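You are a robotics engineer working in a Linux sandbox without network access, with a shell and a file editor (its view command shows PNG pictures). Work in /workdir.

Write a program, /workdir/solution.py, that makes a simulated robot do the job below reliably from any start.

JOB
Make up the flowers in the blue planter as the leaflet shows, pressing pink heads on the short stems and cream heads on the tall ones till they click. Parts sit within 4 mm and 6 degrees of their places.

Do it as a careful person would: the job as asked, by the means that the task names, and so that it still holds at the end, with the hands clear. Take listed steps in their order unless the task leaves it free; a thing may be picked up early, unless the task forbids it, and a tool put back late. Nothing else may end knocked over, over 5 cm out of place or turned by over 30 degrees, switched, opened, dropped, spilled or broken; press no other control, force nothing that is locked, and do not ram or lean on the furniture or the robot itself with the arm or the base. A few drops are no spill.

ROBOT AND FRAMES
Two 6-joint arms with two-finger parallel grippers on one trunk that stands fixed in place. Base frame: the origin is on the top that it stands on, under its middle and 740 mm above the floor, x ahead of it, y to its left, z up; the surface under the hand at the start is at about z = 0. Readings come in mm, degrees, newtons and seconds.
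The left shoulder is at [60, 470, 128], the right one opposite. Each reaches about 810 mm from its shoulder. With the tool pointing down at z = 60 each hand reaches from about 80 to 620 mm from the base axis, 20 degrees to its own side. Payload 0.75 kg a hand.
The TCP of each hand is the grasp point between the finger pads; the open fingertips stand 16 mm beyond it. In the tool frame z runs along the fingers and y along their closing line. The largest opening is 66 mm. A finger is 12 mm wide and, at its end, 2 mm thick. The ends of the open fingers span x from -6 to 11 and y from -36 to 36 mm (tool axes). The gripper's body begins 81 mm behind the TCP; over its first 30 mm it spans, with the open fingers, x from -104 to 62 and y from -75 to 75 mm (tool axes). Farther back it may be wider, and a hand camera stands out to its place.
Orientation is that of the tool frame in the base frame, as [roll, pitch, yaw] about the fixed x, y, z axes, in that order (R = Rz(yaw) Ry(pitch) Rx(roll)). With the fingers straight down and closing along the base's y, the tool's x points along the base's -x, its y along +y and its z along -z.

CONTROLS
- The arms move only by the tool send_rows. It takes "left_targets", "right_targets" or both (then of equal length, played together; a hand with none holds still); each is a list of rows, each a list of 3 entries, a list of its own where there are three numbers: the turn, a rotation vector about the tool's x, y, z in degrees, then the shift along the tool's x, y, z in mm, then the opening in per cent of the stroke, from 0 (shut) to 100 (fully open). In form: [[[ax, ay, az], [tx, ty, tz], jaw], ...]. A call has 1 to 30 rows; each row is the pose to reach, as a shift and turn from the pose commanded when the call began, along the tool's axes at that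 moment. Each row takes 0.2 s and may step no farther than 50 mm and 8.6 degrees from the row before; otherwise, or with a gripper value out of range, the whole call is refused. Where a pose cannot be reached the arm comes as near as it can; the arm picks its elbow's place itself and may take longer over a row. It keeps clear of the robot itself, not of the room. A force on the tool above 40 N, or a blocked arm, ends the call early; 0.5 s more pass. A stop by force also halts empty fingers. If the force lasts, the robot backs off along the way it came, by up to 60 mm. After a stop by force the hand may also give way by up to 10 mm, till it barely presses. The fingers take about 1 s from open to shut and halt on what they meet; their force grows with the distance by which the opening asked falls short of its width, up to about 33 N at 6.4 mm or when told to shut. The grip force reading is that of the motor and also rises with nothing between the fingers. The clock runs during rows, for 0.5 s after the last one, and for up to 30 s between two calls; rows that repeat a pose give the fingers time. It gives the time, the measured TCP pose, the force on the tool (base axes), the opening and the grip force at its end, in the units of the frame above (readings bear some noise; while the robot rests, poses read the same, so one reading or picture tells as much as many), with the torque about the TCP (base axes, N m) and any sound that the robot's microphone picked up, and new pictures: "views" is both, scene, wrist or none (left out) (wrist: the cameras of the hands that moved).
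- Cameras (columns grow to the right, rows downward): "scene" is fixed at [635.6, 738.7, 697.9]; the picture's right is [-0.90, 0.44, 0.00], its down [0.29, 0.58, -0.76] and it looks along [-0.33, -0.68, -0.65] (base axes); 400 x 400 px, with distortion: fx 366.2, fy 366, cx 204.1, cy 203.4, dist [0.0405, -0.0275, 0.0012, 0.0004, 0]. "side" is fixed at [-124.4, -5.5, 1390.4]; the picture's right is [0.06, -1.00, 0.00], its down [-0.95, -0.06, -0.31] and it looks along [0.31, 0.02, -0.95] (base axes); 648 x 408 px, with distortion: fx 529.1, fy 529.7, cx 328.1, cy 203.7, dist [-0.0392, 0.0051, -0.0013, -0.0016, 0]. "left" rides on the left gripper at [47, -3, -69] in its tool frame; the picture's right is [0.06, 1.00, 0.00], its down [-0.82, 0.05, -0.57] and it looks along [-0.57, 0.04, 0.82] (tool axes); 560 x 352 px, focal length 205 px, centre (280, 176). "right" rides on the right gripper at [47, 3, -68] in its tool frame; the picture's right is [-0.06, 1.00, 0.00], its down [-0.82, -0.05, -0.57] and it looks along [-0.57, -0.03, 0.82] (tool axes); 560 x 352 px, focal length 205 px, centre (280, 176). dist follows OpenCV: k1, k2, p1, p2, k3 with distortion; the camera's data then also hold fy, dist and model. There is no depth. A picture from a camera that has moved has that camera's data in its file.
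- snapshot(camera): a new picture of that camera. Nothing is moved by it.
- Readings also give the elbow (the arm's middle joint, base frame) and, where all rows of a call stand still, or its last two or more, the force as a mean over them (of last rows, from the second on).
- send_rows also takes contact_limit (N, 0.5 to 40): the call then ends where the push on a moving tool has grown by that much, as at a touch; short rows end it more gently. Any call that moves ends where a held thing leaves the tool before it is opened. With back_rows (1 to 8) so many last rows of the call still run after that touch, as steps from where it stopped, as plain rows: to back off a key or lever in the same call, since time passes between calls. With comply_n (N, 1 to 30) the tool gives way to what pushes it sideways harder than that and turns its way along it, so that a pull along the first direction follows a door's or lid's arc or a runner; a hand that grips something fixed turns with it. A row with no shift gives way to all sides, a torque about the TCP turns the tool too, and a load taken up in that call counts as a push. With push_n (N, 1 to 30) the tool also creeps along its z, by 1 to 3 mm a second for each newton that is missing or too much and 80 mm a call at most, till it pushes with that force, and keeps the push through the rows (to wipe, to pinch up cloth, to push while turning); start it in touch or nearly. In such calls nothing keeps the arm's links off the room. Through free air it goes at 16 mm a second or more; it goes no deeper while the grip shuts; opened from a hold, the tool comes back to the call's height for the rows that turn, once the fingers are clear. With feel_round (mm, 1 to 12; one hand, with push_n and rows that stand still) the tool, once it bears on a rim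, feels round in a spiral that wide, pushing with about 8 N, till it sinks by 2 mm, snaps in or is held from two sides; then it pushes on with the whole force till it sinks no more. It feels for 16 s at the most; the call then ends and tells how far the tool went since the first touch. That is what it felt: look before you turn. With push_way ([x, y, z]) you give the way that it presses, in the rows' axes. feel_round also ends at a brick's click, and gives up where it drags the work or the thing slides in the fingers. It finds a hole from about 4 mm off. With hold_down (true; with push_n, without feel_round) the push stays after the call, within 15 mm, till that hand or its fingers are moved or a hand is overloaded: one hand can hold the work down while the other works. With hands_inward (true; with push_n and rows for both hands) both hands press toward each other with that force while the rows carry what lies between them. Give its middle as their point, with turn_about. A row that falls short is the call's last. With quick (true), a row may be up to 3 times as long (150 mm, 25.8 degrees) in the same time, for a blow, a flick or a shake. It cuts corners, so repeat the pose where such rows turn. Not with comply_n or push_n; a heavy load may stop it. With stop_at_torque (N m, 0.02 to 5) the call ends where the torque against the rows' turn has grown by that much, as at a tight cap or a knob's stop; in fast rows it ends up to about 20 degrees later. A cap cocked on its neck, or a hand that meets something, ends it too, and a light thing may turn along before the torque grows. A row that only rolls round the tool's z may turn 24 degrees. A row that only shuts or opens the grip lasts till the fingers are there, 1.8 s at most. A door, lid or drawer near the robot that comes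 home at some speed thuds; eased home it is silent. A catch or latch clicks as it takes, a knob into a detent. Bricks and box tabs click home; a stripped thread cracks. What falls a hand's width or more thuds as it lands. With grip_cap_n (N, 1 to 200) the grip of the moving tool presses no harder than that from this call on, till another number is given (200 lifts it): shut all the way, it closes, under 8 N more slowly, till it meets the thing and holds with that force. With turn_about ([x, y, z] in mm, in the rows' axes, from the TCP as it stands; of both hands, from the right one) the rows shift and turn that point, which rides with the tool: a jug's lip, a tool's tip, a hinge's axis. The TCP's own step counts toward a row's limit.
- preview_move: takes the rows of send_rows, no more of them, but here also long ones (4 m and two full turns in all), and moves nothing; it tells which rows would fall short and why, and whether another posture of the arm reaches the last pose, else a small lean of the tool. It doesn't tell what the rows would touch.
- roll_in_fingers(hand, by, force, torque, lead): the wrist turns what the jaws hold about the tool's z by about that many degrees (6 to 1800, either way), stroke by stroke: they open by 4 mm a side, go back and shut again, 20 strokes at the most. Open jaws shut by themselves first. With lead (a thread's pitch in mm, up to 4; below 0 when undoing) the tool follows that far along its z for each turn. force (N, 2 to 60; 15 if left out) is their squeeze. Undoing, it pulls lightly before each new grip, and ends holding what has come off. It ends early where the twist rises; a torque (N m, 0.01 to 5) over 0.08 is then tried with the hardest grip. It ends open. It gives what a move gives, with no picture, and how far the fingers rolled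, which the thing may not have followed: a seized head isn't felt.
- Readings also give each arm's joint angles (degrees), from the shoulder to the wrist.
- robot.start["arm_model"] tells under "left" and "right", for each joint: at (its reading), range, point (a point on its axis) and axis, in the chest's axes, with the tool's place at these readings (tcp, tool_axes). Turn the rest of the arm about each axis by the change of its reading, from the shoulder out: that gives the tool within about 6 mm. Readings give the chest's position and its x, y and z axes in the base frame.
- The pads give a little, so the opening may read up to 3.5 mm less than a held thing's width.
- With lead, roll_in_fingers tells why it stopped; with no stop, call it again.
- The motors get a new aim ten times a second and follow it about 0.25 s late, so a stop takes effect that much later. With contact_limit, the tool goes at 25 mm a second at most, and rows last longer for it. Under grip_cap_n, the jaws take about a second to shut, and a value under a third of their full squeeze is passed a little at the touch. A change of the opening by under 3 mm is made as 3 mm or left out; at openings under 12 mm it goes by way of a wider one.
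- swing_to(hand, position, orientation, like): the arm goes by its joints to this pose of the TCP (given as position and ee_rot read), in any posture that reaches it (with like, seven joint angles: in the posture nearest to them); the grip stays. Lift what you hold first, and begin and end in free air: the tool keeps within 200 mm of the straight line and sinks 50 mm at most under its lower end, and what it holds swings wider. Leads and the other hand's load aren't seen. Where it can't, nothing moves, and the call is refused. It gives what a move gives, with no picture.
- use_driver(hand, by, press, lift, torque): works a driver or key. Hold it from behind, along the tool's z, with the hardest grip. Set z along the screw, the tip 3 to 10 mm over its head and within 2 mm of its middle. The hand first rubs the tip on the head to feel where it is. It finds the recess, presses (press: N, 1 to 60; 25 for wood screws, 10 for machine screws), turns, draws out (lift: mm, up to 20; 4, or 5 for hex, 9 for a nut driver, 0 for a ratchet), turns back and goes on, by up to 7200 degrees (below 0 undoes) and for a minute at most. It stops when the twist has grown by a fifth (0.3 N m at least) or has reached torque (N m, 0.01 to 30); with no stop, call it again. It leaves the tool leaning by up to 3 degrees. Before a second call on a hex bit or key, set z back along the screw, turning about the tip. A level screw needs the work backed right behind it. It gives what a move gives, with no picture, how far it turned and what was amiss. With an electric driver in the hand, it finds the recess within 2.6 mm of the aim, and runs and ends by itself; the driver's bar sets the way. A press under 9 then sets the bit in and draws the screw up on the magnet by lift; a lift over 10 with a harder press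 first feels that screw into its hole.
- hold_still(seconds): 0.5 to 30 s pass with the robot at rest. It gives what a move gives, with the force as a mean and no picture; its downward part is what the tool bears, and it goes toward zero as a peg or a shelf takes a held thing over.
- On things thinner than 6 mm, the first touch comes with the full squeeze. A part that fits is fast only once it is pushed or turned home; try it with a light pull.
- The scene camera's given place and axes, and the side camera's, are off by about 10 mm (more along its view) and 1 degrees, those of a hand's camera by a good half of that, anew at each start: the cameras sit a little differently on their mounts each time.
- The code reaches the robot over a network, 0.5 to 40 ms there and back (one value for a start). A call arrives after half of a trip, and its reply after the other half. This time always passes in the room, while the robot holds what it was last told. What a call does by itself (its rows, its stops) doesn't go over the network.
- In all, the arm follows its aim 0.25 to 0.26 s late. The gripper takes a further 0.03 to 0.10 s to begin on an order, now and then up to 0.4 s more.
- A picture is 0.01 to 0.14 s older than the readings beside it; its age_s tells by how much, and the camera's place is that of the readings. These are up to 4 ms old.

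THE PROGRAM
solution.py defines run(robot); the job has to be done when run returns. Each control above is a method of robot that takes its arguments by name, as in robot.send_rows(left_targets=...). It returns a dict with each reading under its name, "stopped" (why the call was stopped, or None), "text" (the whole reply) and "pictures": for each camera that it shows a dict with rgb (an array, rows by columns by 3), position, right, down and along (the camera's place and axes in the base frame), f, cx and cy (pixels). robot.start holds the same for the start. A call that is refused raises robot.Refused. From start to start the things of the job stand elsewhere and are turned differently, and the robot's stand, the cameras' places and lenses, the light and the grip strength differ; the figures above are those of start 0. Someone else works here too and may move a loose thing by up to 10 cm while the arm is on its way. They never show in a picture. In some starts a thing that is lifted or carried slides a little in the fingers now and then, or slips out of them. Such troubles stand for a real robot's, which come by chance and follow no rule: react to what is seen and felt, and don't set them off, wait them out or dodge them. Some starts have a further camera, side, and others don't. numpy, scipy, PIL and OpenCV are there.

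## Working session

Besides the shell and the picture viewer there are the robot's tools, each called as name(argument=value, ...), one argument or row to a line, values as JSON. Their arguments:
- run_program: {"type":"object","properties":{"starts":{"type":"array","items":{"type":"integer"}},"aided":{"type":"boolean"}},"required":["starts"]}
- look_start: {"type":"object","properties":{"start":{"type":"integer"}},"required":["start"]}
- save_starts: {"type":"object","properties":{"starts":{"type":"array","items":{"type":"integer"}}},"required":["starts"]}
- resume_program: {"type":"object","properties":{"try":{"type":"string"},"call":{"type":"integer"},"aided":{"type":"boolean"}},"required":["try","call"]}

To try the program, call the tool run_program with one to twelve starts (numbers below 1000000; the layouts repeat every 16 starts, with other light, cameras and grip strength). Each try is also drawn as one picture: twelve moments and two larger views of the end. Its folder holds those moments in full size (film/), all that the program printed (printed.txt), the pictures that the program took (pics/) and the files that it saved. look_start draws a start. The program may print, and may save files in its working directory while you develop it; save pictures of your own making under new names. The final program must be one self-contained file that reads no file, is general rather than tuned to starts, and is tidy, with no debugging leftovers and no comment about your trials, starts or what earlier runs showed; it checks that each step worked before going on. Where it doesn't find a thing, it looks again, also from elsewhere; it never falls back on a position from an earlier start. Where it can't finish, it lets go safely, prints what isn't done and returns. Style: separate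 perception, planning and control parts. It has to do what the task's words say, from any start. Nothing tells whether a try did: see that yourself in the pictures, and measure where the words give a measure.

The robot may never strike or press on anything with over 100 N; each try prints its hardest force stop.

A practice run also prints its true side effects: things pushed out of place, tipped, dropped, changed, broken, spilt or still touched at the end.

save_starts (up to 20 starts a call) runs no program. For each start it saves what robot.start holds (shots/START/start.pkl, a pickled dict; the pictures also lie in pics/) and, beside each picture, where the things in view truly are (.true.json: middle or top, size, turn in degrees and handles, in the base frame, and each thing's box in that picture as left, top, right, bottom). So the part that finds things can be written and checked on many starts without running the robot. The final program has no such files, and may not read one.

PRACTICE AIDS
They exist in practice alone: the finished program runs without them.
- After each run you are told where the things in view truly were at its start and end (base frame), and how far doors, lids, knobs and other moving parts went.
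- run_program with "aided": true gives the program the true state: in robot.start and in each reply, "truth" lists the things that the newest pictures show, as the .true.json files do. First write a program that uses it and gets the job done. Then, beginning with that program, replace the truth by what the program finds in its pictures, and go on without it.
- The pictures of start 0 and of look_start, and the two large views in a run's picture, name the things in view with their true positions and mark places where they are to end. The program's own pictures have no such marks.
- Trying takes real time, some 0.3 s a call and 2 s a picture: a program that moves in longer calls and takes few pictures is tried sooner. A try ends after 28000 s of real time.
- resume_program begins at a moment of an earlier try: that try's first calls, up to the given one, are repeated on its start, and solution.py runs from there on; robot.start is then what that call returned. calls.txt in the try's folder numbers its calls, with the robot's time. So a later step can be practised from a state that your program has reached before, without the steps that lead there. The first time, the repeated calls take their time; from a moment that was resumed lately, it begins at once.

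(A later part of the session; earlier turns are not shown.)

View /workdir/runs/003_start0/film.png

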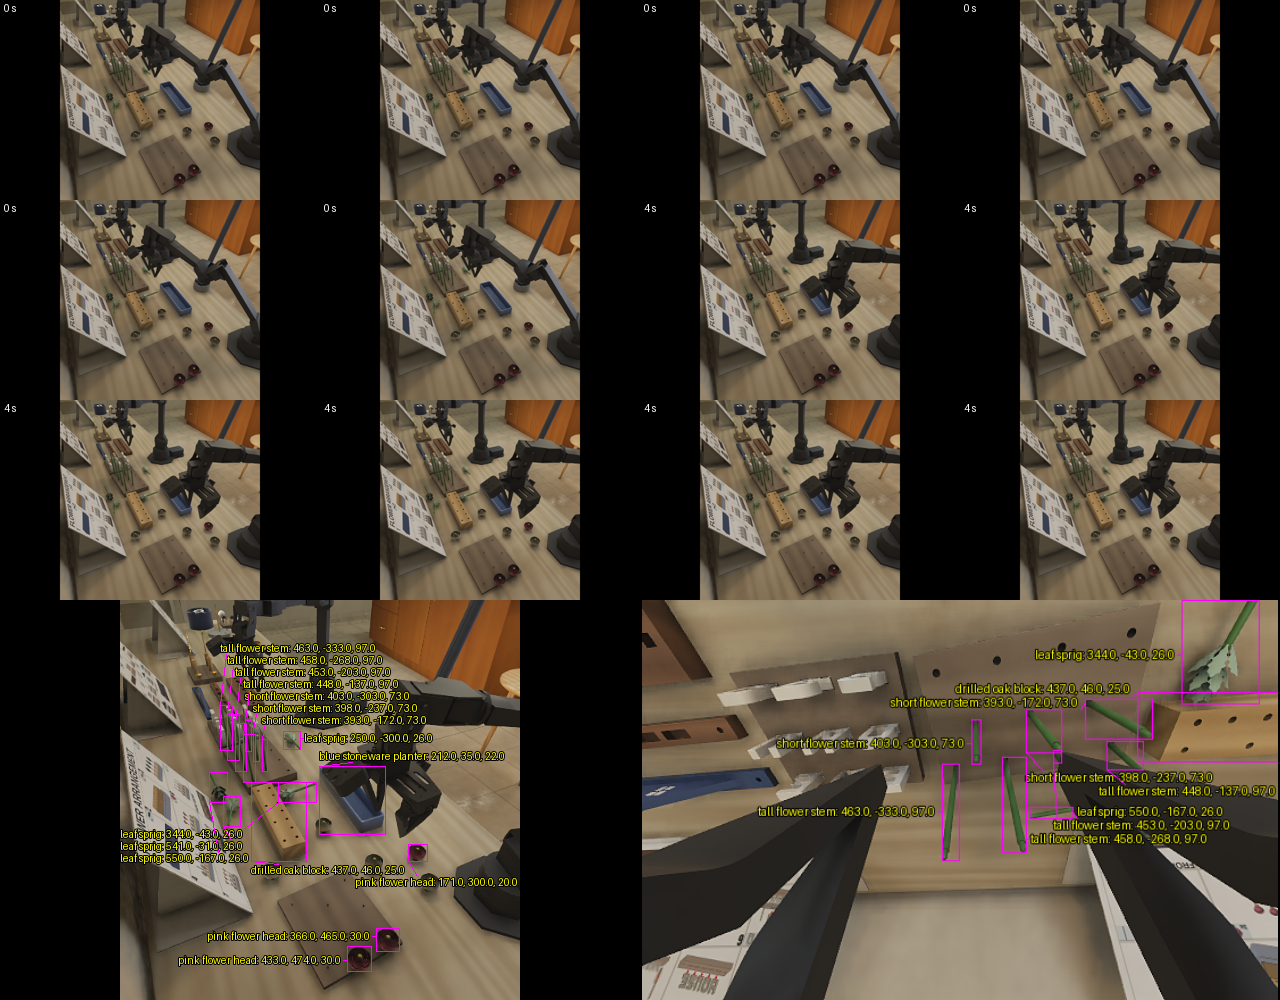

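```bash
cd /workdir; python3 -c "import torch" 2>&1; python3 -c "import numba" 2>&1; python3 -c "import matplotlib" 2>&1; python3 -c "import sklearn" 2>&1; pip list 2>/dev/null | head -30; which gcc g++; python3 --version
mkdir -p dev; cat > dev/kin.py <<'E'
import numpy as np
from scipy.spatial.transform import Rotation as Rot
SIDE={'left':1.0,'right':-1.0}
def rz(a):
    c,s=np.cos(a),np.sin(a); return np.array([[c,-s,0],[s,c,0],[0,0,1.]])
def ry(a):
    c,s=np.cos(a),np.sin(a); return np.array([[c,0,s],[0,1,0],[-s,0,c]])
def rx(a):
    c,s=np.cos(a),np.sin(a); return np.array([[1,0,0],[0,c,-s],[0,s,c]])
def q6(hand,angles):
    a=np.radians(angles); m=-SIDE[hand]
    return np.array([m*a[0],a[1],a[3],m*a[4],a[5],m*a[6]])
def q7(hand,q):
    m=-SIDE[hand]; a=np.degrees(q)
    return [m*a[0],a[1],0.,a[2],m*a[3],a[4],m*a[5]]
LO=np.radians([-175,-104,2,-175,-105,-175]);HI=np.radians([175,70,178,175,126,175])
def fk(hand,q):
    s=np.array([60,470*SIDE[hand],128.])
    R1=rz(q[0]);R2=R1@ry(q[1]); e=s+R2@[60,0,300.]
    R3=R2@ry(q[2]); w=e+R3@[0,0,300.]
    R4=R3@rz(q[3]);R5=R4@ry(q[4]);R6=R5@rz(q[5])
    p=w+R6@[0,0,200.]
    axes=np.array([[0,0,1.],R1[:,1],R1[:,1],R3[:,2],R4[:,1],R6[:,2]]); pts=np.array([s,s,e,w,w,w])
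    return p,R6,axes,pts
def ik(hand,p,R,flip=False):
    s=np.array([60,470*SIDE[hand],128.]); d=p-200*R[:,2]-s
    az=np.arctan2(d[1],d[0]); r=np.hypot(d[0],d[1]); L=np.hypot(r,d[2]); a=np.hypot(60,300); b=300.
    c=(L*L-a*a-b*b)/(2*a*b)
    if abs(c)>1: return None
    g=np.arccos(c); t=np.arctan2(r,d[2])-np.arctan2(b*np.sin(g),a+b*np.cos(g)); o=np.arctan2(60,300)
    q2=t-o; q3=g+o
    M=(rz(az)@ry(q2+q3)).T@R
    q5=np.arccos(np.clip(M[2,2],-1,1)); q4=np.arctan2(M[1,2],M[0,2]); q6_=np.arctan2(M[2,1],-M[2,0])
    if flip: q5=-q5; q4=q4-np.pi*np.sign(q4); q6_=q6_-np.pi*np.sign(q6_)
    q=np.array([az,q2,q3,q4,q5,q6_])
    return q if np.all(q>=LO) and np.all(q<=HI) else None
def rpy(R): return Rot.from_matrix(R).as_euler('xyz',degrees=True)
def from_rpy(a): return Rot.from_euler('xyz',a,degrees=True).as_matrix()
def tool_R(az,tilt,roll):
    return rz(np.radians(az))@ry(np.pi-np.radians(tilt))@rz(np.radians(roll))
E
python3 - <<'E'
import sys;sys.path.insert(0,'/workdir/dev')
from kin import *
import pickle
for i in range(0,16,3):
    d=pickle.load(open(f'/workdir/shots/{i}/start.pkl','rb'))
    for h in SIDE:
        q=q6(h,d[h+'_joint angles']);p,R,_,_=fk(h,q)
        print(np.round(p-d[h+'_position'],1),np.round(Rot.from_matrix(R.T@from_rpy(d[h+'_ee_rot'])).as_rotvec(degrees=True),2),np.round(np.degrees(ik(h,p,R)-q),3), end=' ')
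        c=d['pictures'][h]; Rt=from_rpy(d[h+'_ee_rot'])
        print(np.round(Rt.T@(c['position']-d[h+'_position']),1),np.round(Rt.T@c['right'],3),np.round(Rt.T@c['along'],3))
E
```

```text
Traceback (most recent call last):
  File "<string>", line 1, in <module>
    import torch
ModuleNotFoundError: No module named 'torch'
Traceback (most recent call last):
  File "<string>", line 1, in <module>
    import numba
ModuleNotFoundError: No module named 'numba'
Traceback (most recent call last):
  File "<string>", line 1, in <module>
    import matplotlib
ModuleNotFoundError: No module named 'matplotlib'
Traceback (most recent call last):
  File "<string>", line 1, in <module>
    import sklearn
ModuleNotFoundError: No module named 'sklearn'
Python 3.13.15
[ 0.5 -0.3 -0.1] [-0.03 -0.01  0.  ] [-0. -0.  0.  0. -0. -0.] [ 47.   -2.7 -67.9] [ 0.06   0.998 -0.   ] [-0.573  0.035  0.819]
[0.6 0.3 0. ] [0.11 0.05 0.1 ] [ 0.  0. -0.  0.  0.  0.] [ 47.    1.8 -68.9] [-0.06   0.998 -0.   ] [-0.574 -0.034  0.818]
[ 0.2 -0.4 -0.8] [ 0.06 -0.06 -0.1 ] [ 0. -0.  0.  0. -0.  0.] [ 47.1  -3.3 -68.3] [ 0.059  0.998 -0.001] [-0.573  0.035  0.819]
[ 0.   0.4 -0.1] [ 0.02 -0.07  0.13] [-0.  0. -0.  0.  0.  0.] [ 46.9   3.5 -69.1] [-0.06   0.998 -0.   ] [-0.574 -0.034  0.818]
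[ 0.1 -1.1 -0.4] [-0.04 -0.08 -0.1 ] [-0. -0.  0.  0.  0. -0.] [ 46.9  -3.2 -68.3] [0.06  0.998 0.001] [-0.575  0.034  0.818]
[-0.1  0.3 -1. ] [-0.01 -0.05  0.01] [ 0.  0. -0.  0.  0.  0.] [ 47.9   3.  -68.8] [-0.06   0.998 -0.   ] [-0.575 -0.035  0.817]
[ 0.5 -0.3 -0.2] [-0.01 -0.01  0.02] [ 0.  0. -0. -0.  0. -0.] [ 46.3  -2.8 -67.9] [0.06  0.998 0.001] [-0.574  0.034  0.818]
[ 0.1  0.2 -0.9] [-0.01 -0.11 -0.  ] [ 0. -0.  0. -0. -0.  0.] [ 48.1   2.7 -69.2] [-0.061  0.998  0.001] [-0.575 -0.036  0.818]
[-0.3 -0.6 -0.1] [-0.01 -0.04 -0.2 ] [ 0. -0.  0.  0. -0.  0.] [ 46.7  -3.2 -68.1] [ 0.059  0.998 -0.001] [-0.573  0.035  0.819]
[ 0.2 -0.1 -0.2] [-0.03 -0.03 -0.  ] [-0.  0.  0. -0. -0.  0.] [ 47.8   3.7 -69.3] [-0.06   0.998  0.   ] [-0.574 -0.034  0.818]
[-0.2 -0.2 -0.5] [-0.   -0.11 -0.1 ] [ 0. -0.  0.  0. -0.  0.] [ 46.7  -2.6 -67.9] [0.059 0.998 0.001] [-0.573  0.033  0.819]
[ 0.2 -0.3 -0.3] [-0.   0.   0.1] [ 0.  0. -0.  0.  0.  0.] [ 48.    2.7 -69.1] [-0.059  0.998 -0.001] [-0.574 -0.034  0.818]which: no gcc in (/usr/local/sbin:/usr/local/bin:/usr/sbin:/usr/bin:/sbin:/bin)
which: no g++ in (/usr/local/sbin:/usr/local/bin:/usr/sbin:/usr/bin:/sbin:/bin)
```

```bash
cd /workdir; cat > dev/basic.py <<'E'
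import numpy as np, pickle, time
from kin import *
class B:
    def __init__(s,robot):
        s.r=robot; s.last=robot.start; s.log=[]; s.keep('start',robot.start)
        s.cmd={h:(np.array(s.last[h+'_position']),from_rpy(s.last[h+'_ee_rot'])) for h in SIDE}
        s.jaw={h:100 for h in SIDE}
    def keep(s,tag,r):
        s.log.append(dict({k:v for k,v in r.items() if k!='text'},tag=tag,cmd=dict(getattr(s,'cmd',{})),t=time.time()))
    def save(s): pickle.dump(s.log,open('log.pkl','wb'))
    def q(s,h): return q6(h,s.last[h+'_joint angles'])
    def pose(s,h): return np.array(s.last[h+'_position']),from_rpy(s.last[h+'_ee_rot'])
    def rows(s,h,poses,jaw=None,tag='',**kw):
        if jaw is not None: s.jaw[h]=jaw
        for i in range(0,len(poses),30):
            p0,R0=s.cmd[h]; ch=poses[i:i+30]
            rows=[[Rot.from_matrix(R0.T@R).as_rotvec(degrees=True).tolist(),(R0.T@(p-p0)).tolist(),s.jaw[h]] for p,R in ch]
            k=dict(kw)
            if i+30<len(poses): k.pop('views',None)
            r=s.r.send_rows(**{h+'_targets':rows},**k); s.last=r; s.cmd[h]=ch[-1]; s.keep(tag,r)
            ex={k:v for k,v in r.items() if not k.startswith(('left_','right_','chest','text','truth','pictures','clock')) and 'allow' not in k and v}
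            if ex: print(tag,ex)
            if r['stopped']: s.cmd[h]=s.pose(h); break
        return r
    def goq(s,h,q1,**kw):
        q0=s.q(h); n=1
        while True:
            P=[s.cmd[h]]+[fk(h,q0+(q1-q0)*t)[:2] for t in np.arange(1,n+1)/n]
            if all(np.linalg.norm(a[0]-b[0])<40 and Rot.from_matrix(a[1].T@b[1]).magnitude()<np.radians(8) for a,b in zip(P,P[1:])): break
            n+=1
        return s.rows(h,P[1:]+[P[-1]],**kw)
    def line(s,h,p,R,step=30,**kw):
        p0,R0=s.cmd[h]; p=np.array(p,float); v=Rot.from_matrix(R0.T@R).as_rotvec()
        n=max(1,int(np.ceil(max(np.linalg.norm(p-p0)/step,np.degrees(np.linalg.norm(v))/8))))
        P=[(p0+(p-p0)*t,R0@Rot.from_rotvec(v*t).as_matrix()) for t in np.arange(1,n+1)/n]
        return s.rows(h,P+[P[-1]],**kw)
    def snap(s,c,tag=''):
        r=s.r.snapshot(camera=c); s.keep(tag,dict(s.last,pictures=r['pictures'],truth=r.get('truth'))); return r
    def show(s,h,tag=''):
        p,R=s.pose(h); l=s.last
        print(tag,h,'t',l['clock'],'p',p,'err',np.round(p-s.cmd[h][0],1),np.round(Rot.from_matrix(R@s.cmd[h][1].T).as_rotvec(degrees=True),1),'F',l[h+'_force'],'w',l[h+'_width'],l[h+'_finger_force'])
E
cat > solution.py <<'E'
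import sys; sys.path.insert(0,'/workdir/dev')
from basic import *
def run(robot):
    b=B(robot); rng=np.random.default_rng(1)
    t0=time.time()
    park={h:ik(h,np.array([300,470*SIDE[h],350.]),tool_R(0,0,0)) for h in SIDE}
    for h in SIDE: b.goq(h,park[h])
    for h in SIDE:
        n=0
        while n<40:
            p=np.array([rng.uniform(150,420),SIDE[h]*rng.uniform(-120,380),rng.uniform(150,360)])
            if p[1]<-30 and p[0]>250: p[2]=max(p[2],290)
            if h=='right': p[2]=max(p[2],240 if p[0]<250 else 290)
            az=np.degrees(np.arctan2(p[1]-470*SIDE[h],p[0]-60))+rng.uniform(-40,40)
            R=tool_R(az,rng.uniform(-20,60),rng.uniform(-170,170))
            q=ik(h,p,R)
            if q is None or q[4]<0.35 or q[2]<0.4: continue
            a=R@[-.574,0,.818]; c=p+R@[47,0,-68]
            g=c-a*c[2]/a[2]
            if a[2]>-0.5 or np.hypot(g[0]-430,g[1]-20)>170: continue
            q0=b.q(h)
            if np.abs(q-q0).max()>2.2: continue
            ok=True
            for t in np.linspace(0,1,10):
                pp=fk(h,q0+(q-q0)*t)[0]
                if pp[0]>440 or pp[2]<140 or (pp[1]<-30 and pp[0]>250 and pp[2]<270): ok=False
            if not ok: continue
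            b.goq(h,q,views='wrist',tag='cal'); b.show(h); n+=1
        b.goq(h,park[h])
    b.save(); print(time.time()-t0)
E
```

```text
(no output)
```

run_program(
  starts=[0,16],
  aided=true,
)

```text
start 0: the program ran to its end; ended at 239 s after 84 calls; force stops 0; side effects: none; picture: runs/004_start0/film.png
truly, at the start (base frame, mm): blue stoneware planter middle [212.0, 35.0, 22.0], turned -92.0 degrees; drilled oak block middle [437.0, 46.0, 25.0], turned -91.0 degrees; leaf sprig middle [250.0, -300.0, 26.0], turned 5.0 degrees; leaf sprig middle [344.0, -43.0, 26.0], turned 87.0 degrees; leaf sprig middle [541.0, -31.0, 26.0], turned -13.0 degrees; leaf sprig middle [550.0, -167.0, 26.0], turned -177.0 degrees; short flower stem middle [393.0, -172.0, 73.0], turned -86.0 degrees; short flower stem middle [398.0, -237.0, 73.0], turned -86.0 degrees; short flower stem middle [403.0, -303.0, 73.0], turned -86.0 degrees; tall flower stem middle [448.0, -137.0, 97.0], turned -86.0 degrees; tall flower stem middle [453.0, -203.0, 97.0], turned -86.0 degrees; tall flower stem middle [458.0, -268.0, 97.0], turned -86.0 degrees; tall flower stem middle [463.0, -333.0, 97.0], turned -86.0 degrees; pink flower head middle [171.0, 300.0, 20.0], turned 136.0 degrees; pink flower head middle [366.0, 465.0, 30.0], turned 89.0 degrees; pink flower head middle [433.0, 474.0, 30.0], turned 81.0 degrees
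truly, at the end (base frame, mm): blue stoneware planter middle [212.0, 35.0, 22.0], turned -92.0 degrees; drilled oak block middle [437.0, 46.0, 25.0], turned -91.0 degrees; leaf sprig middle [250.0, -300.0, 26.0], turned 5.0 degrees; leaf sprig middle [344.0, -43.0, 26.0], turned 87.0 degrees; leaf sprig middle [541.0, -31.0, 26.0], turned -13.0 degrees; leaf sprig middle [550.0, -167.0, 26.0], turned -177.0 degrees; short flower stem middle [393.0, -172.0, 73.0], turned -86.0 degrees; short flower stem middle [398.0, -237.0, 73.0], turned -86.0 degrees; short flower stem middle [403.0, -303.0, 73.0], turned -86.0 degrees; tall flower stem middle [448.0, -137.0, 97.0], turned -86.0 degrees; tall flower stem middle [453.0, -203.0, 97.0], turned -86.0 degrees; tall flower stem middle [458.0, -268.0, 97.0], turned -86.0 degrees; tall flower stem middle [463.0, -333.0, 97.0], turned -86.0 degrees; pink flower head middle [171.0, 300.0, 20.0], turned 136.0 degrees; pink flower head middle [366.0, 465.0, 30.0], turned 89.0 degrees; pink flower head middle [433.0, 474.0, 30.0], turned 81.0 degrees
ht t 177.2 p [ 234.8 -160.2  309.6] err [  1.4   4.9 -10.8] [-1.6  0.3 -0.2] F [0.7, 1.6, -2.1] w 66.0 0.0
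 right t 181.2 p [260.4 -61.2 315.9] err [ -1.    5.5 -10.3] [-1.4  0.2 -0.6] F [1.7, 5.7, 3.2] w 66.0 0.1
 right t 183.8 p [ 370.  -152.7  282.7] err [ 1.4  3.1 -7.3] [-1.   0.6  0. ] F [3.7, 4.6, 1.3] w 66.0 0.1
 right t 185.9 p [292.6  11.9 291. ] err [-2.9 -2.5  1. ] [-0.1 -0.3 -0.1] F [-1.2, -6.0, -3.2] w 66.0 0.0
 right t 191.1 p [ 337.3 -310.   286.2] err [ 2.7  1.5 -3.8] [-0.4  0.3  0.5] F [3.8, 2.8, 2.0] w 66.0 0.0
 right t 192.8 p [ 341.3 -267.   331.9] err [-0.8 -2.4  1.2] [ 0.1 -0.2  0.2] F [-3.6, -3.6, -4.2] w 66.0 0.0
 right t 194.4 p [ 235.3 -326.   288. ] err [ 1.7 -0.5 -1.7] [-0.4  0.1  0.2] F [2.2, 2.2, 1.3] w 66.0 0.1
 right t 196.8 p [ 277.2 -298.1  291.2] err [-1.3 -1.6  1.2] [ 0.3 -0.2 -0.3] F [-2.0, -2.3, -3.2] w 66.0 0.1
 right t 198.3 p [ 280.5 -223.6  295.9] err [-3.  -2.3  5.9] [ 0.4 -0.4 -0.1] F [0.1, -0.5, 2.2] w 66.0 0.1
 right t 199.9 p [ 372.3 -168.3  292.4] err [-1.8 -0.5  2.4] [ 0.2 -0.5  0.1] F [-4.6, -4.3, -3.1] w 66.0 0.1
 right t 203.6 p [403.2  34.2 357.8] err [-1.5 -0.8  0.8] [-0.3  0.1 -0.2] F [-1.9, -3.4, -1.2] w 66.0 0.1
 right t 206.4 p [ 323.2 -301.4  286.8] err [ 1.2  1.6 -3.2] [-0.3  0.3  0.4] F [3.4, 1.5, 1.5] w 66.0 0.2
 right t 207.8 p [ 355.6 -340.5  290.3] err [-3.5  0.   0.3] [ 0.2 -0.7  0.5] F [-3.6, -0.1, -3.4] w 66.0 0.1
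 right t 209.0 p [ 380.3 -304.3  316.3] err [-3.2 -2.6 -1.1] [ 0.1 -0.2  0.4] F [-2.1, -2.0, -2.3] w 66.0 0.0
 right t 211.9 p [ 306.9 -177.4  292. ] err [-1.4 -1.8  2. ] [ 0.  -0.4  0.1] F [-2.6, -4.3, -3.2] w 66.0 0.0
 right t 215.1 p [ 186.1 -175.9  323.4] err [ 1.4  2.5 -3.5] [-1.1 -0.3  0.3] F [1.9, 3.9, 3.3] w 66.0 0.1
 right t 217.5 p [208.1  58.6 266.8] err [ 0.7 -1.6 -1.5] [-0.3 -0.8 -0.4] F [-1.8, -8.6, -3.9] w 66.0 0.1
 right t 220.4 p [ 282.6 -119.2  281.9] err [ 1.5  3.1 -8.1] [-1.2  0.2  0.5] F [3.1, 3.7, 1.3] w 66.0 0.1
 right t 226.0 p [ 227.6 -182.8  344.5] err [-1.3 -1.3  1.3] [ 0.  -0.3 -0.2] F [-2.1, -3.9, -4.5] w 66.0 0.1
 right t 228.2 p [ 242.1 -120.5  244. ] err [ 0.1 -0.4  4. ] [ 0.4 -0.8  0.6] F [-0.2, 0.0, 1.8] w 66.0 0.0
 right t 230.7 p [203.3 -77.5 300.9] err [-0.7  4.7 -9.6] [-1.6  0.1  0.4] F [2.2, 4.3, 2.8] w 66.0 0.0
 right t 233.3 p [ 289.1 -155.8  319.7] err [ 0.4  1.8 -5.5] [-1.1 -0.3  0.5] F [1.9, 4.6, 2.8] w 66.0 0.1
 right t 234.7 p [312.6 -75.  355.3] err [-4.7 -2.2  0.9] [-0.3 -0.5  0.2] F [-3.5, -2.5, -2.8] w 66.0 0.0
143.22376465797424

start 16: the program ran to its end; ended at 232 s after 84 calls; force stops 0; side effects: none; picture: runs/004_start16/film.png
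truly, at the start (base frame, mm): blue stoneware planter middle [212.0, 35.0, 22.0], turned -92.0 degrees; drilled oak block middle [437.0, 46.0, 25.0], turned -91.0 degrees; leaf sprig middle [250.0, -300.0, 26.0], turned 5.0 degrees; leaf sprig middle [344.0, -43.0, 26.0], turned 87.0 degrees; leaf sprig middle [541.0, -31.0, 26.0], turned -13.0 degrees; leaf sprig middle [550.0, -167.0, 26.0], turned -177.0 degrees; short flower stem middle [393.0, -172.0, 73.0], turned -86.0 degrees; short flower stem middle [398.0, -237.0, 73.0], turned -86.0 degrees; short flower stem middle [403.0, -303.0, 73.0], turned -86.0 degrees; tall flower stem middle [448.0, -137.0, 97.0], turned -86.0 degrees; tall flower stem middle [453.0, -203.0, 97.0], turned -86.0 degrees; tall flower stem middle [458.0, -268.0, 97.0], turned -86.0 degrees; tall flower stem middle [463.0, -333.0, 97.0], turned -86.0 degrees; pink flower head middle [171.0, 300.0, 20.0], turned 136.0 degrees; pink flower head middle [366.0, 465.0, 30.0], turned 89.0 degrees; pink flower head middle [433.0, 474.0, 30.0], turned 81.0 degrees
truly, at the end (base frame, mm): blue stoneware planter middle [212.0, 35.0, 22.0], turned -92.0 degrees; drilled oak block middle [437.0, 46.0, 25.0], turned -91.0 degrees; leaf sprig middle [250.0, -300.0, 26.0], turned 5.0 degrees; leaf sprig middle [344.0, -43.0, 26.0], turned 87.0 degrees; leaf sprig middle [541.0, -31.0, 26.0], turned -13.0 degrees; leaf sprig middle [550.0, -167.0, 26.0], turned -177.0 degrees; short flower stem middle [393.0, -172.0, 73.0], turned -86.0 degrees; short flower stem middle [398.0, -237.0, 73.0], turned -86.0 degrees; short flower stem middle [403.0, -303.0, 73.0], turned -86.0 degrees; tall flower stem middle [448.0, -137.0, 97.0], turned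 -86.0 degrees; tall flower stem middle [453.0, -203.0, 97.0], turned -86.0 degrees; tall flower stem middle [458.0, -268.0, 97.0], turned -86.0 degrees; tall flower stem middle [463.0, -333.0, 97.0], turned -86.0 degrees; pink flower head middle [171.0, 300.0, 20.0], turned 136.0 degrees; pink flower head middle [366.0, 465.0, 30.0], turned 89.0 degrees; pink flower head middle [433.0, 474.0, 30.0], turned 81.0 degrees
 66.0 0.1
 right t 169.6 p [358.7 -16.  298.7] err [  2.8   4.7 -15. ] [-1.5  0.8  0.1] F [5.7, 4.8, 1.8] w 66.0 0.1
 right t 174.3 p [ 344.3 -261.4  320.9] err [ 2.2  3.2 -9.8] [-1.  1. -0.] F [1.7, 1.0, -2.5] w 66.0 0.1
 right t 175.9 p [ 233.4 -325.   290.2] err [-0.2  0.5  0.5] [-0.6  0.1  0.1] F [2.7, 1.1, 3.4] w 66.0 0.1
 right t 178.2 p [ 275.4 -298.2  291.2] err [-3.1 -1.7  1.2] [ 0.4 -0.4 -0.5] F [-2.2, -3.3, -3.8] w 66.0 0.0
 right t 179.7 p [ 282.1 -223.7  294.7] err [-1.4 -2.4  4.7] [ 0.5 -0.5 -0.1] F [0.2, 0.6, 1.8] w 66.0 0.1
 right t 181.2 p [ 371.2 -169.9  291.9] err [-2.9 -2.1  1.9] [-0.2 -0.4 -0. ] F [-4.4, -5.0, -3.6] w 66.0 0.0
 right t 185.1 p [404.   33.6 360.3] err [-0.7 -1.4  3.3] [-0.2 -0.3 -0.1] F [0.5, 0.8, 1.0] w 66.0 0.0
 right t 187.8 p [ 322.6 -302.8  289.3] err [ 0.6  0.2 -0.7] [-0.7  0.1  0.3] F [3.4, 1.7, 2.8] w 66.0 0.0
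 right t 189.1 p [ 356.7 -342.3  291.3] err [-2.4 -1.8  1.3] [ 0.1 -0.6  0.3] F [-2.8, -0.6, -2.6] w 66.0 0.0
 right t 190.3 p [ 379.9 -305.9  316.9] err [-3.6 -4.2 -0.5] [ 0.2 -0.1  0.2] F [-3.1, -1.7, -2.6] w 66.0 0.1
 right t 193.2 p [ 307.6 -177.5  293.1] err [-0.7 -1.9  3.1] [ 0.2 -0.6  0.2] F [-3.6, -4.0, -3.3] w 66.0 0.0
 right t 196.3 p [ 185.1 -175.9  323.9] err [ 0.4  2.5 -3. ] [-1.1 -0.3  0.2] F [2.0, 3.0, 3.0] w 66.0 0.0
 right t 198.7 p [209.   59.8 267.8] err [ 1.6 -0.4 -0.5] [-0.6 -0.8 -0.6] F [-1.9, -9.3, -4.5] w 66.0 0.0
 right t 201.6 p [ 281.  -120.7  283.6] err [-0.1  1.6 -6.4] [-1.1  0.   0.7] F [4.3, 3.0, 1.6] w 66.0 0.1
 right t 207.3 p [ 226.4 -183.7  344.9] err [-2.5 -2.2  1.7] [-0.2 -0.5 -0.4] F [-2.2, -4.8, -4.2] w 66.0 0.1
 right t 209.5 p [ 241.1 -120.   245.6] err [-0.9  0.1  5.6] [ 0.1 -1.1  0.4] F [0.1, 0.5, 2.0] w 66.0 0.0
 right t 212.0 p [204.8 -77.9 301.1] err [ 0.8  4.3 -9.4] [-1.5 -0.1  0.3] F [1.9, 4.2, 2.4] w 66.0 0.1
 right t 214.5 p [ 289.7 -155.1  320.5] err [ 1.   2.5 -4.7] [-1.   0.1  0.3] F [2.3, 3.4, 2.4] w 66.0 0.0
 right t 216.0 p [313.8 -76.  355.3] err [-3.5 -3.2  0.9] [-0.4 -0.4  0.2] F [-3.1, -1.7, -0.9] w 66.0 0.0
 right t 217.7 p [386.1  57.  289.4] err [-1.2 -0.7 -0.6] [-0.4 -0.5  0. ] F [-1.7, -5.7, -2.1] w 66.0 0.1
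 right t 221.8 p [ 245.4 -104.9  283.5] err [ 1.2  5.  -7.8] [-1.3 -0.3  0. ] F [3.2, 3.8, 1.5] w 66.0 0.0
 right t 225.8 p [ 298.5 -154.1  353. ] err [-0.   3.7 -5.1] [-1.   0.2  0.4] F [2.3, 3.3, 3.0] w 66.0 0.1
 right t 228.3 p [246.9  -2.7 250.7] err [-0.5 -2.  -0.6] [-0.3 -0.6 -0.4] F [-1.5, -5.4, -2.3] w 66.0 0.0
136.44290137290955
```

```bash
cd /workdir; cat > dev/mont.py <<'E'
import cv2,numpy as np
def mont(ims,path,cols=3,s=1.0,labels=None,bgr=False):
    o=[]
    for i,im in enumerate(ims):
        if isinstance(im,str): im=cv2.imread(im)
        elif im.ndim==2: im=cv2.cvtColor(im.astype(np.uint8),cv2.COLOR_GRAY2BGR)
        elif not bgr: im=np.ascontiguousarray(im[:,:,::-1])
        if s!=1: im=cv2.resize(im,None,fx=s,fy=s,interpolation=cv2.INTER_CUBIC if s>1 else cv2.INTER_AREA)
        im=im.copy()
        if labels: cv2.putText(im,str(labels[i]),(3,14),0,0.5,(0,255,255),1)
        o.append(im)
    h=max(i.shape[0] for i in o);w=max(i.shape[1] for i in o)
    o=[cv2.copyMakeBorder(i,0,h-i.shape[0],0,w-i.shape[1],0) for i in o]
    while len(o)%cols:o.append(o[0]*0)
    cv2.imwrite(path,np.vstack([np.hstack(o[i:i+cols]) for i in range(0,len(o),cols)]))
E
cd dev; python3 - <<'E'
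import pickle
from mont import *
L=pickle.load(open('../runs/004_start0/log.pkl','rb'))
P=[p['rgb'] for l in L if l['tag']=='cal' for p in l.get('pictures',{}).values()]
print(len(P))
mont(P[::7],'../v/a.png')
E
```

```text
80
```

View /workdir/v/a.png

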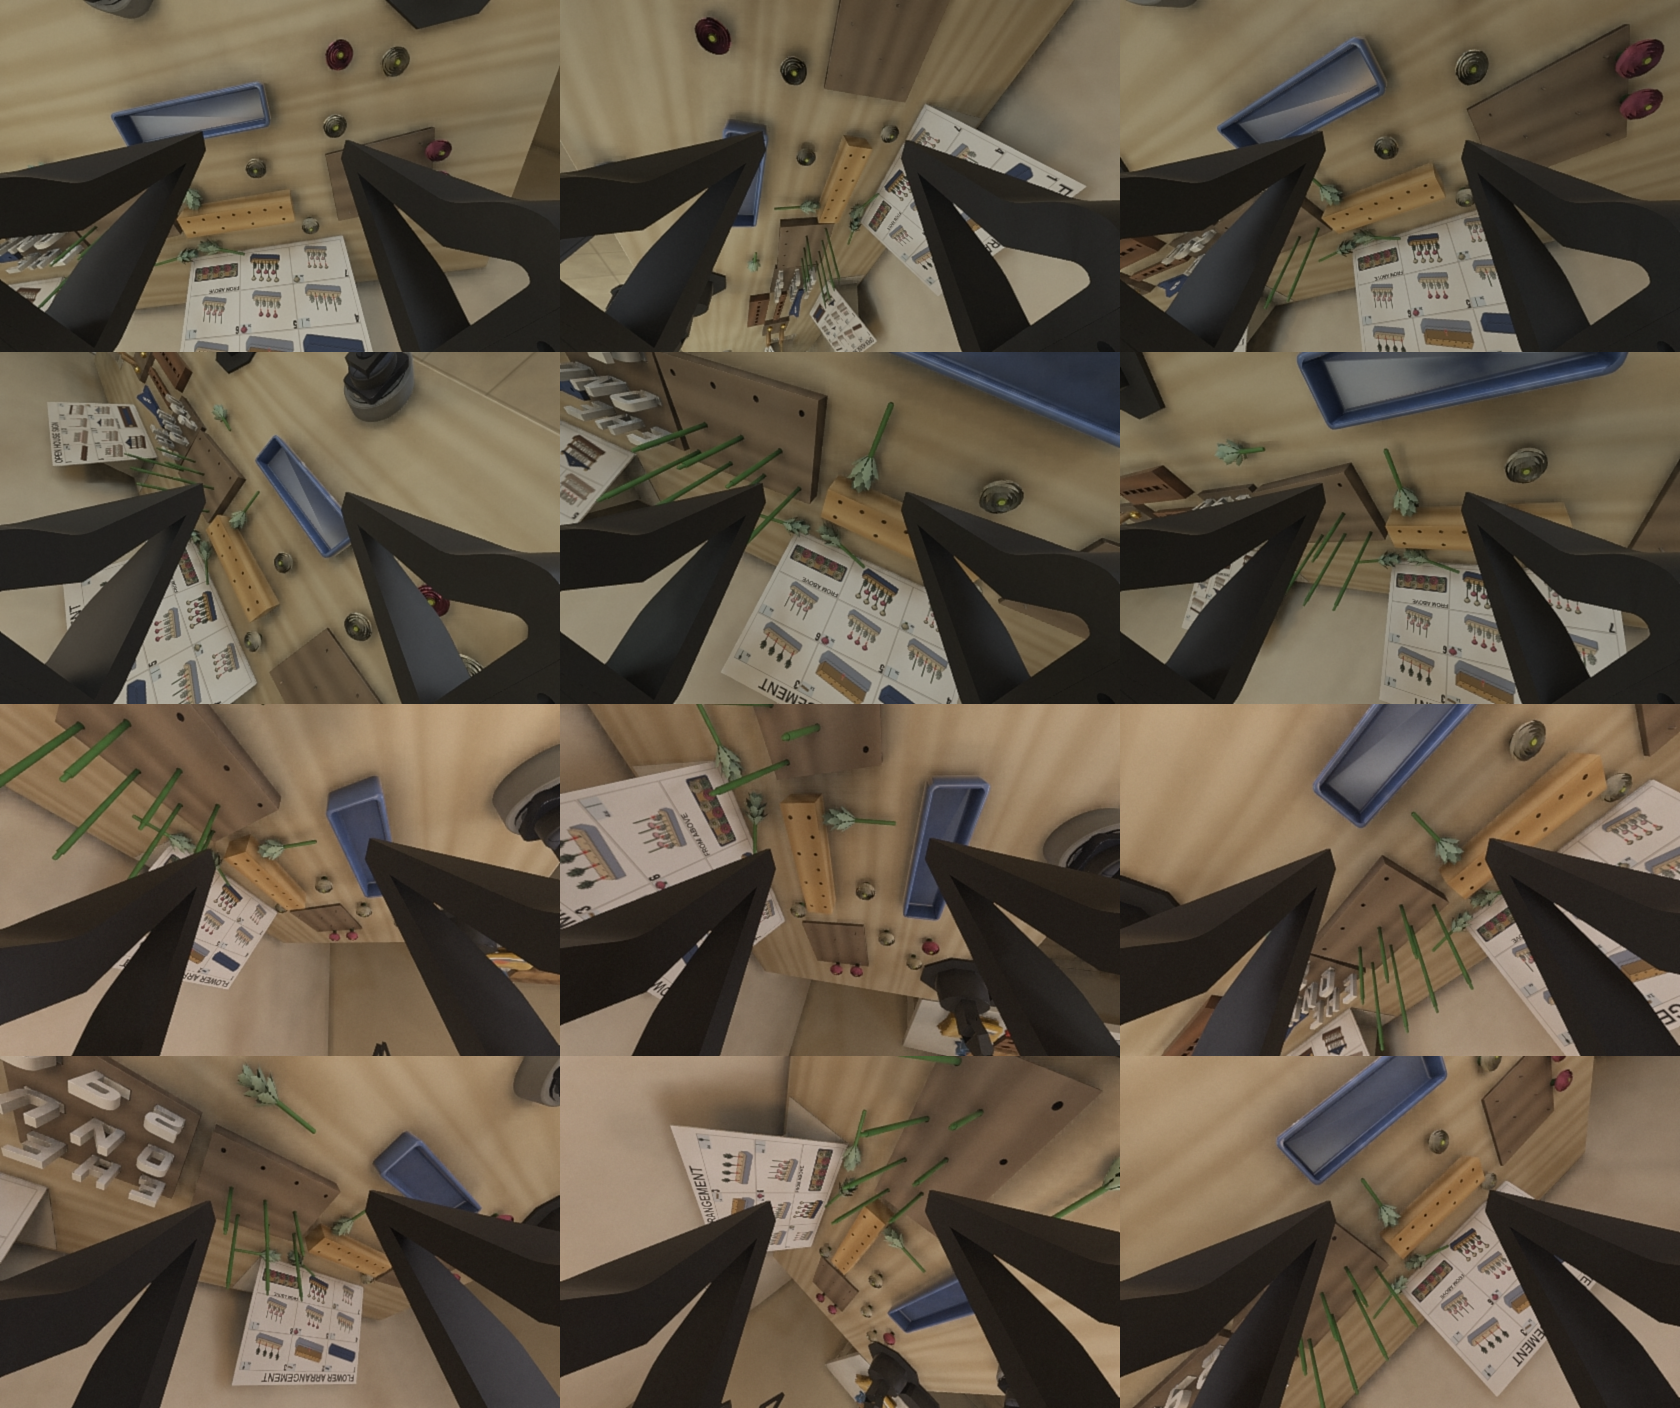

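```bash
cd /workdir/dev; cat > ba0.py <<'E'
import pickle,sys,cv2,numpy as np,time
from kin import *
from scipy.optimize import least_squares
from scipy.sparse import lil_matrix, coo_matrix
import scipy.sparse as sp, scipy.sparse.linalg as spl
run=sys.argv[1]
L=pickle.load(open(f'../runs/{run}/log.pkl','rb'))
V=[]
for l in L:
    if l['tag']=='cal':
        for h,p in l.get('pictures',{}).items():
            V.append(dict(h=h,rgb=p['rgb'],R=np.array([p['right'],p['down'],p['along']]).T,c=np.array(p['position']),q=q6(h,l[h+'_joint angles']),l={k:v for k,v in l.items() if k not in('pictures','truth')}))
mask={}
for h in SIDE:
    m=np.percentile(np.array([v['rgb'].max(2) for v in V if v['h']==h]),80,axis=0)
    mask[h]=cv2.erode((m>85).astype(np.uint8),np.ones((9,9),np.uint8)); 
    cv2.imwrite(f'../v/mask_{h}.png',mask[h]*255)
sift=cv2.SIFT_create(contrastThreshold=0.012,enable_precise_upscale=True)
f=204.7
for v in V:
    g=cv2.cvtColor(v['rgb'],cv2.COLOR_RGB2GRAY)
    k,d=sift.detectAndCompute(g,mask[v['h']])
    d=np.sqrt(d/d.sum(1,keepdims=True))
    v['uv']=np.array([x.pt for x in k]); v['d']=d.astype(np.float32)
    v['ray']=np.c_[(v['uv']+0.5-[280,176])/f,np.ones(len(k))]
print(np.mean([len(v['uv']) for v in V]))
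par={}
def find(a):
    while par.setdefault(a,a)!=a:
        par[a]=par[par[a]];a=par[a]
    return a
npair=0
for i,a in enumerate(V):
    for j in range(i):
        b=V[j]; S=a['d']@b['d'].T; m=S.argmax(1); s=np.partition(S,-2,axis=1)[:,-2:]
        dd=np.sqrt(np.maximum(2-2*s,0)); ok=(dd[:,1]<0.8*dd[:,0])&(S.argmax(0)[m]==np.arange(len(m)))
        ia=np.where(ok)[0];ib=m[ok]
        if len(ia)<20: continue
        E,inl=cv2.findEssentialMat(a['ray'][ia,:2],b['ray'][ib,:2],np.eye(3),cv2.USAC_MAGSAC,0.999,0.7/f)
        if E is None or inl.sum()<20: continue
        inl=inl.ravel()>0; npair+=1
        for x,y in zip(ia[inl],ib[inl]): par[find((i,x))]=find((j,y))
T={}
for k in list(par): T.setdefault(find(k),[]).append(k)
T=[t for t in T.values() if len(t)>=3 and len({a for a,_ in t})==len(t)]
print(npair,len(T))
def tri(t):
    A=np.zeros((3,3));b=np.zeros(3)
    for i,k in t:
        d=V[i]['R']@V[i]['ray'][k];d/=np.linalg.norm(d);M=np.eye(3)-np.outer(d,d);A+=M;b+=M@V[i]['c']
    return np.linalg.solve(A,b),np.linalg.eigvalsh(A)[0]/len(t)
X=[tri(t) for t in T]; keep=[w>0.01 and np.linalg.norm(x)<1500 and all(((x-V[i]['c'])@V[i]['R'][:,2])>60 for i,_ in t) for (x,w),t in zip(X,T)]
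T=[t for t,k in zip(T,keep) if k];X=np.array([x for (x,w),k in zip(X,keep) if k])
ci=np.array([i for t in T for i,_ in t]);pi=np.array([n for n,t in enumerate(T) for _ in t]);ob=np.array([V[i]['ray'][k,:2] for t in T for i,k in t])
R=np.array([v['R'] for v in V]);C=np.array([v['c'] for v in V]);R0=R.copy();C0=C.copy();nc=len(V)
def skew(v):
    S=np.zeros(v.shape[:-1]+(3,3));S[...,0,1]=-v[...,2];S[...,0,2]=v[...,1];S[...,1,2]=-v[...,0];return S-np.swapaxes(S,-1,-2)
for it,sc in enumerate([20,20,10,5,3,2,1.5,1,1,.7,.7,.5,.5,.5,.5,.5,.5,.5,.5,.5]):
    D=X[pi]-C[ci];Y=np.einsum('nji,nj->ni',R[ci],D);r=(Y[:,:2]/Y[:,2:]-ob)*f
    e=np.linalg.norm(r,axis=1);w=1/np.sqrt(1+(e/sc)**2)
    Jp=np.zeros((len(e),2,3));Jp[:,0,0]=Jp[:,1,1]=1/Y[:,2];Jp[:,:,2]=-Y[:,:2]/Y[:,2:]**2;Jp=Jp*f*w[:,None,None]@np.swapaxes(R[ci],1,2)
    J=np.concatenate([-Jp,Jp@skew(D),Jp],2)
    cols=np.concatenate([ci[:,None]*6+np.arange(6),nc*6+pi[:,None]*3+np.arange(3)],1)
    Js=coo_matrix((J.ravel(),(np.repeat(np.arange(2*len(e)),9),np.repeat(cols,2,0).ravel())),shape=(2*len(e),nc*6+3*len(X))).tocsr()
    pw=np.r_[np.tile([.02]*3+[2]*3,nc),np.full(3*len(X),1e-3)]**2
    pr=np.r_[np.c_[C-C0,Rot.from_matrix(R@np.swapaxes(R0,1,2)).as_rotvec()].ravel(),np.zeros(3*len(X))]
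    dx=-spl.spsolve((Js.T@Js+sp.diags(pw)).tocsc(),Js.T@(r*w[:,None]).ravel()+pw*pr)
    dc=dx[:nc*6].reshape(-1,6);C+=dc[:,:3];R=Rot.from_rotvec(dc[:,3:]).as_matrix()@R;X+=dx[nc*6:].reshape(-1,3)
print('med',np.median(e),(e<1).mean())
n=np.bincount(ci[e<1],minlength=nc)
for i,v in enumerate(V): v['Rt']=R[i];v['ct']=C[i];v['n']=n[i]
pickle.dump((V,X),open(f'../runs/{run}/ba.pkl','wb'))
for v in V[::5]:
    p,Rt,_,_=fk(v['h'],v['q']); dR=v['Rt']@v['R'].T
    print(v['h'],v['n'],np.round(np.degrees(v['q'])),'dcam',np.round(v['ct']-v['c'],1),'dtcp',np.round(v['ct']+dR@(p-v['c'])-p,1),'rot(tool)',np.round(Rt.T@Rot.from_matrix(dR).as_rotvec(degrees=True),2))
E
time python3 ba0.py 004_start0; python3 ba0.py 004_start16
```

```text
731.95
1528 1957
med 0.3820133469657457 0.6913640228349326
left 69 [-59.  -4.  77.  -5. 113. -42.] dcam [-2.7  1.3 -0.1] dtcp [-2.  -1.1  0.6] rot(tool) [ 2.67 -1.12 -1.34]
left 51 [ -58.    6.   62.  -16.   86. -126.] dcam [-8.4 -0.1  3.7] dtcp [-8.1 -3.6  3.7] rot(tool) [ 2.16  2.21 -1.42]
left 91 [-33. -21. 111.  17.  60.  76.] dcam [ 0.6 -1.5  3. ] dtcp [ 2.2 -3.9  5.6] rot(tool) [-1.36 -1.19 -2.28]
left 73 [-50. -23. 127.  38.  28.  69.] dcam [-2.8 -2.3  4.9] dtcp [-2.9 -5.2  8.3] rot(tool) [-1.63 -0.88 -2.77]
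left 69 [-51.   5.  92.   1.  85. -31.] dcam [-0.7 -3.2  2.4] dtcp [-0.1 -5.1  3.2] rot(tool) [ 2.44 -1.07 -1.57]
left 60 [-39.   3.  79.  -1.  95.  38.] dcam [ 1.3 -1.2  1.7] dtcp [ 3.1 -3.   3.6] rot(tool) [-0.06 -2.01 -1.46]
left 36 [-74. -31. 126.  15.  65. -24.] dcam [-0.8  0.7  5.1] dtcp [-1.2 -1.   6.9] rot(tool) [ 2.65 -1.58 -2.31]
left 88 [-68.   8.  86.   2.  67. -47.] dcam [-2.5 -1.9  6.4] dtcp [-2.8 -3.8  7.3] rot(tool) [ 2.99 -0.47 -1.9 ]
right 75 [  49.  -18.  105.  -12.   57. -106.] dcam [ 3.2  3.7 -1.3] dtcp [ 4.7  1.  -3. ] rot(tool) [-3.36  1.34  1.63]
right 144 [ 63.  22.  47.  -0. 103.  64.] dcam [ 2.5 -3.2 -8.3] dtcp [ 3.8 -8.9 -7.4] rot(tool) [ 2.1  -1.51  3.54]
right 98 [ 58. -12.  93.   0.  96.  18.] dcam [ 3.9 -3.7 -2.6] dtcp [ 6.1 -8.7 -3.5] rot(tool) [2.07 1.11 3.32]
right 81 [ 38. -26. 123.  49.  52.  53.] dcam [-4.8  3.  -8.7] dtcp [ -6.    0.1 -11. ] rot(tool) [ 1.81 -0.98  1.63]
right 129 [  78.   13.   76.  -44.   62. -154.] dcam [ 4.2  2.7 -6. ] dtcp [ 5.2 -0.  -5.1] rot(tool) [-3.37 -1.13  1.8 ]
right 83 [ 60. -18. 100. -21.  80. -16.] dcam [ 5.4 -2.5  0.1] dtcp [ 8.5 -6.1 -0.7] rot(tool) [0.95 2.36 2.56]
right 64 [ 26. -25. 108.   3.  54. -94.] dcam [3.  1.3 0.9] dtcp [ 3.8 -0.9 -1.6] rot(tool) [-2.63  1.85  1.48]
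right 95 [ 60.   1.  66.   0. 116. -10.] dcam [ 1.8 -1.2 -2.3] dtcp [ 4.9 -5.8 -3.9] rot(tool) [1.   2.24 4.06]
610.6375
1049 1504
med 0.3467457812532506 0.6975530179445351
left 56 [-58.  -5.  78.  -5. 113. -41.] dcam [-5.3 -0.1 -0.2] dtcp [-4.4 -0.5  0.3] rot(tool) [ 1.41 -0.84 -1.99]
left 34 [ -40.   -3.  116.  -57.   26. -134.] dcam [1.3 0.6 6.2] dtcp [ 3.1 -2.3  7.6] rot(tool) [ 0.57  2.37 -1.82]
left 8 [-53.  22.  67.  -0.  71. 159.] dcam [-3.5 -1.2  4.2] dtcp [-0.7 -6.5  3.3] rot(tool) [-1.09  3.71 -1.73]
left 74 [-56.  -9.  93.   0.  94. -22.] dcam [-1.   5.6  1.2] dtcp [-0.3  4.7  2.1] rot(tool) [ 1.47 -1.01 -1.59]
left 34 [-30. -10. 110. -11.  69.  27.] dcam [ 0.5  0.1 -6.2] dtcp [ 3.6  0.5 -4.4] rot(tool) [-0.88 -1.75 -1.91]
left 69 [-60. -18.  94.   4.  87. -50.] dcam [-5.4  1.  -1.8] dtcp [-5.   0.5 -1.2] rot(tool) [ 1.86 -0.61 -2.04]
left 37 [-64.   3. 101. -20.  49. -56.] dcam [-4.6  1.   2. ] dtcp [-4.5  0.2  2.6] rot(tool) [ 2.06 -0.12 -1.81]
left 53 [-68.   8.  77.  -0.  95. -37.] dcam [-3.9  2.4 -0.1] dtcp [-3.1  1.6  0.6] rot(tool) [ 1.55 -0.96 -1.91]
right 62 [  50.  -18.  105.  -13.   57. -106.] dcam [-5.2 -1.8 -3.1] dtcp [-2.4 -2.3 -3.4] rot(tool) [-1.09  1.94  1.76]
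right 94 [ 63.  24.  45.  -1. 104.  64.] dcam [ 8.   0.1 -1.2] dtcp [ 9.2 -5.7 -0.2] rot(tool) [ 2.3  -1.47  3.38]
right 80 [ 58. -12.  94.   0.  96.  18.] dcam [6.6 3.7 0.1] dtcp [ 9.8 -1.6 -0.2] rot(tool) [2.94 0.56 3.08]
right 53 [ 38. -25. 123.  49.  52.  54.] dcam [ 4.7 -4.6 -7. ] dtcp [ 2.5 -6.4 -9.4] rot(tool) [2.22 0.02 1.16]
right 21 [ 36. -19.  98.   3.  94. -56.] dcam [0.9 3.  1.6] dtcp [ 4.3 -0.1 -0.6] rot(tool) [0.6  2.64 2.88]
right 35 [  16.  -25.  109.   14.   68. -108.] dcam [-5.2  1.5 -0.7] dtcp [-3.5  0.2 -2. ] rot(tool) [-1.2   1.66  1.9 ]
right 62 [ 44. -12. 105.  37.  55. 109.] dcam [ 2.8 -6.2 -9.7] dtcp [  1.   -8.6 -10.5] rot(tool) [ 0.92 -1.49  1.25]
right 84 [ 48.  -9.  94.  31.  44. 112.] dcam [ 2.4 -4.6 -9.2] dtcp [  0.7  -6.6 -10.6] rot(tool) [ 1.04 -1.4   1.12]
real	3m11.161s
user	5m19.448s
sys	0m1.934s
```

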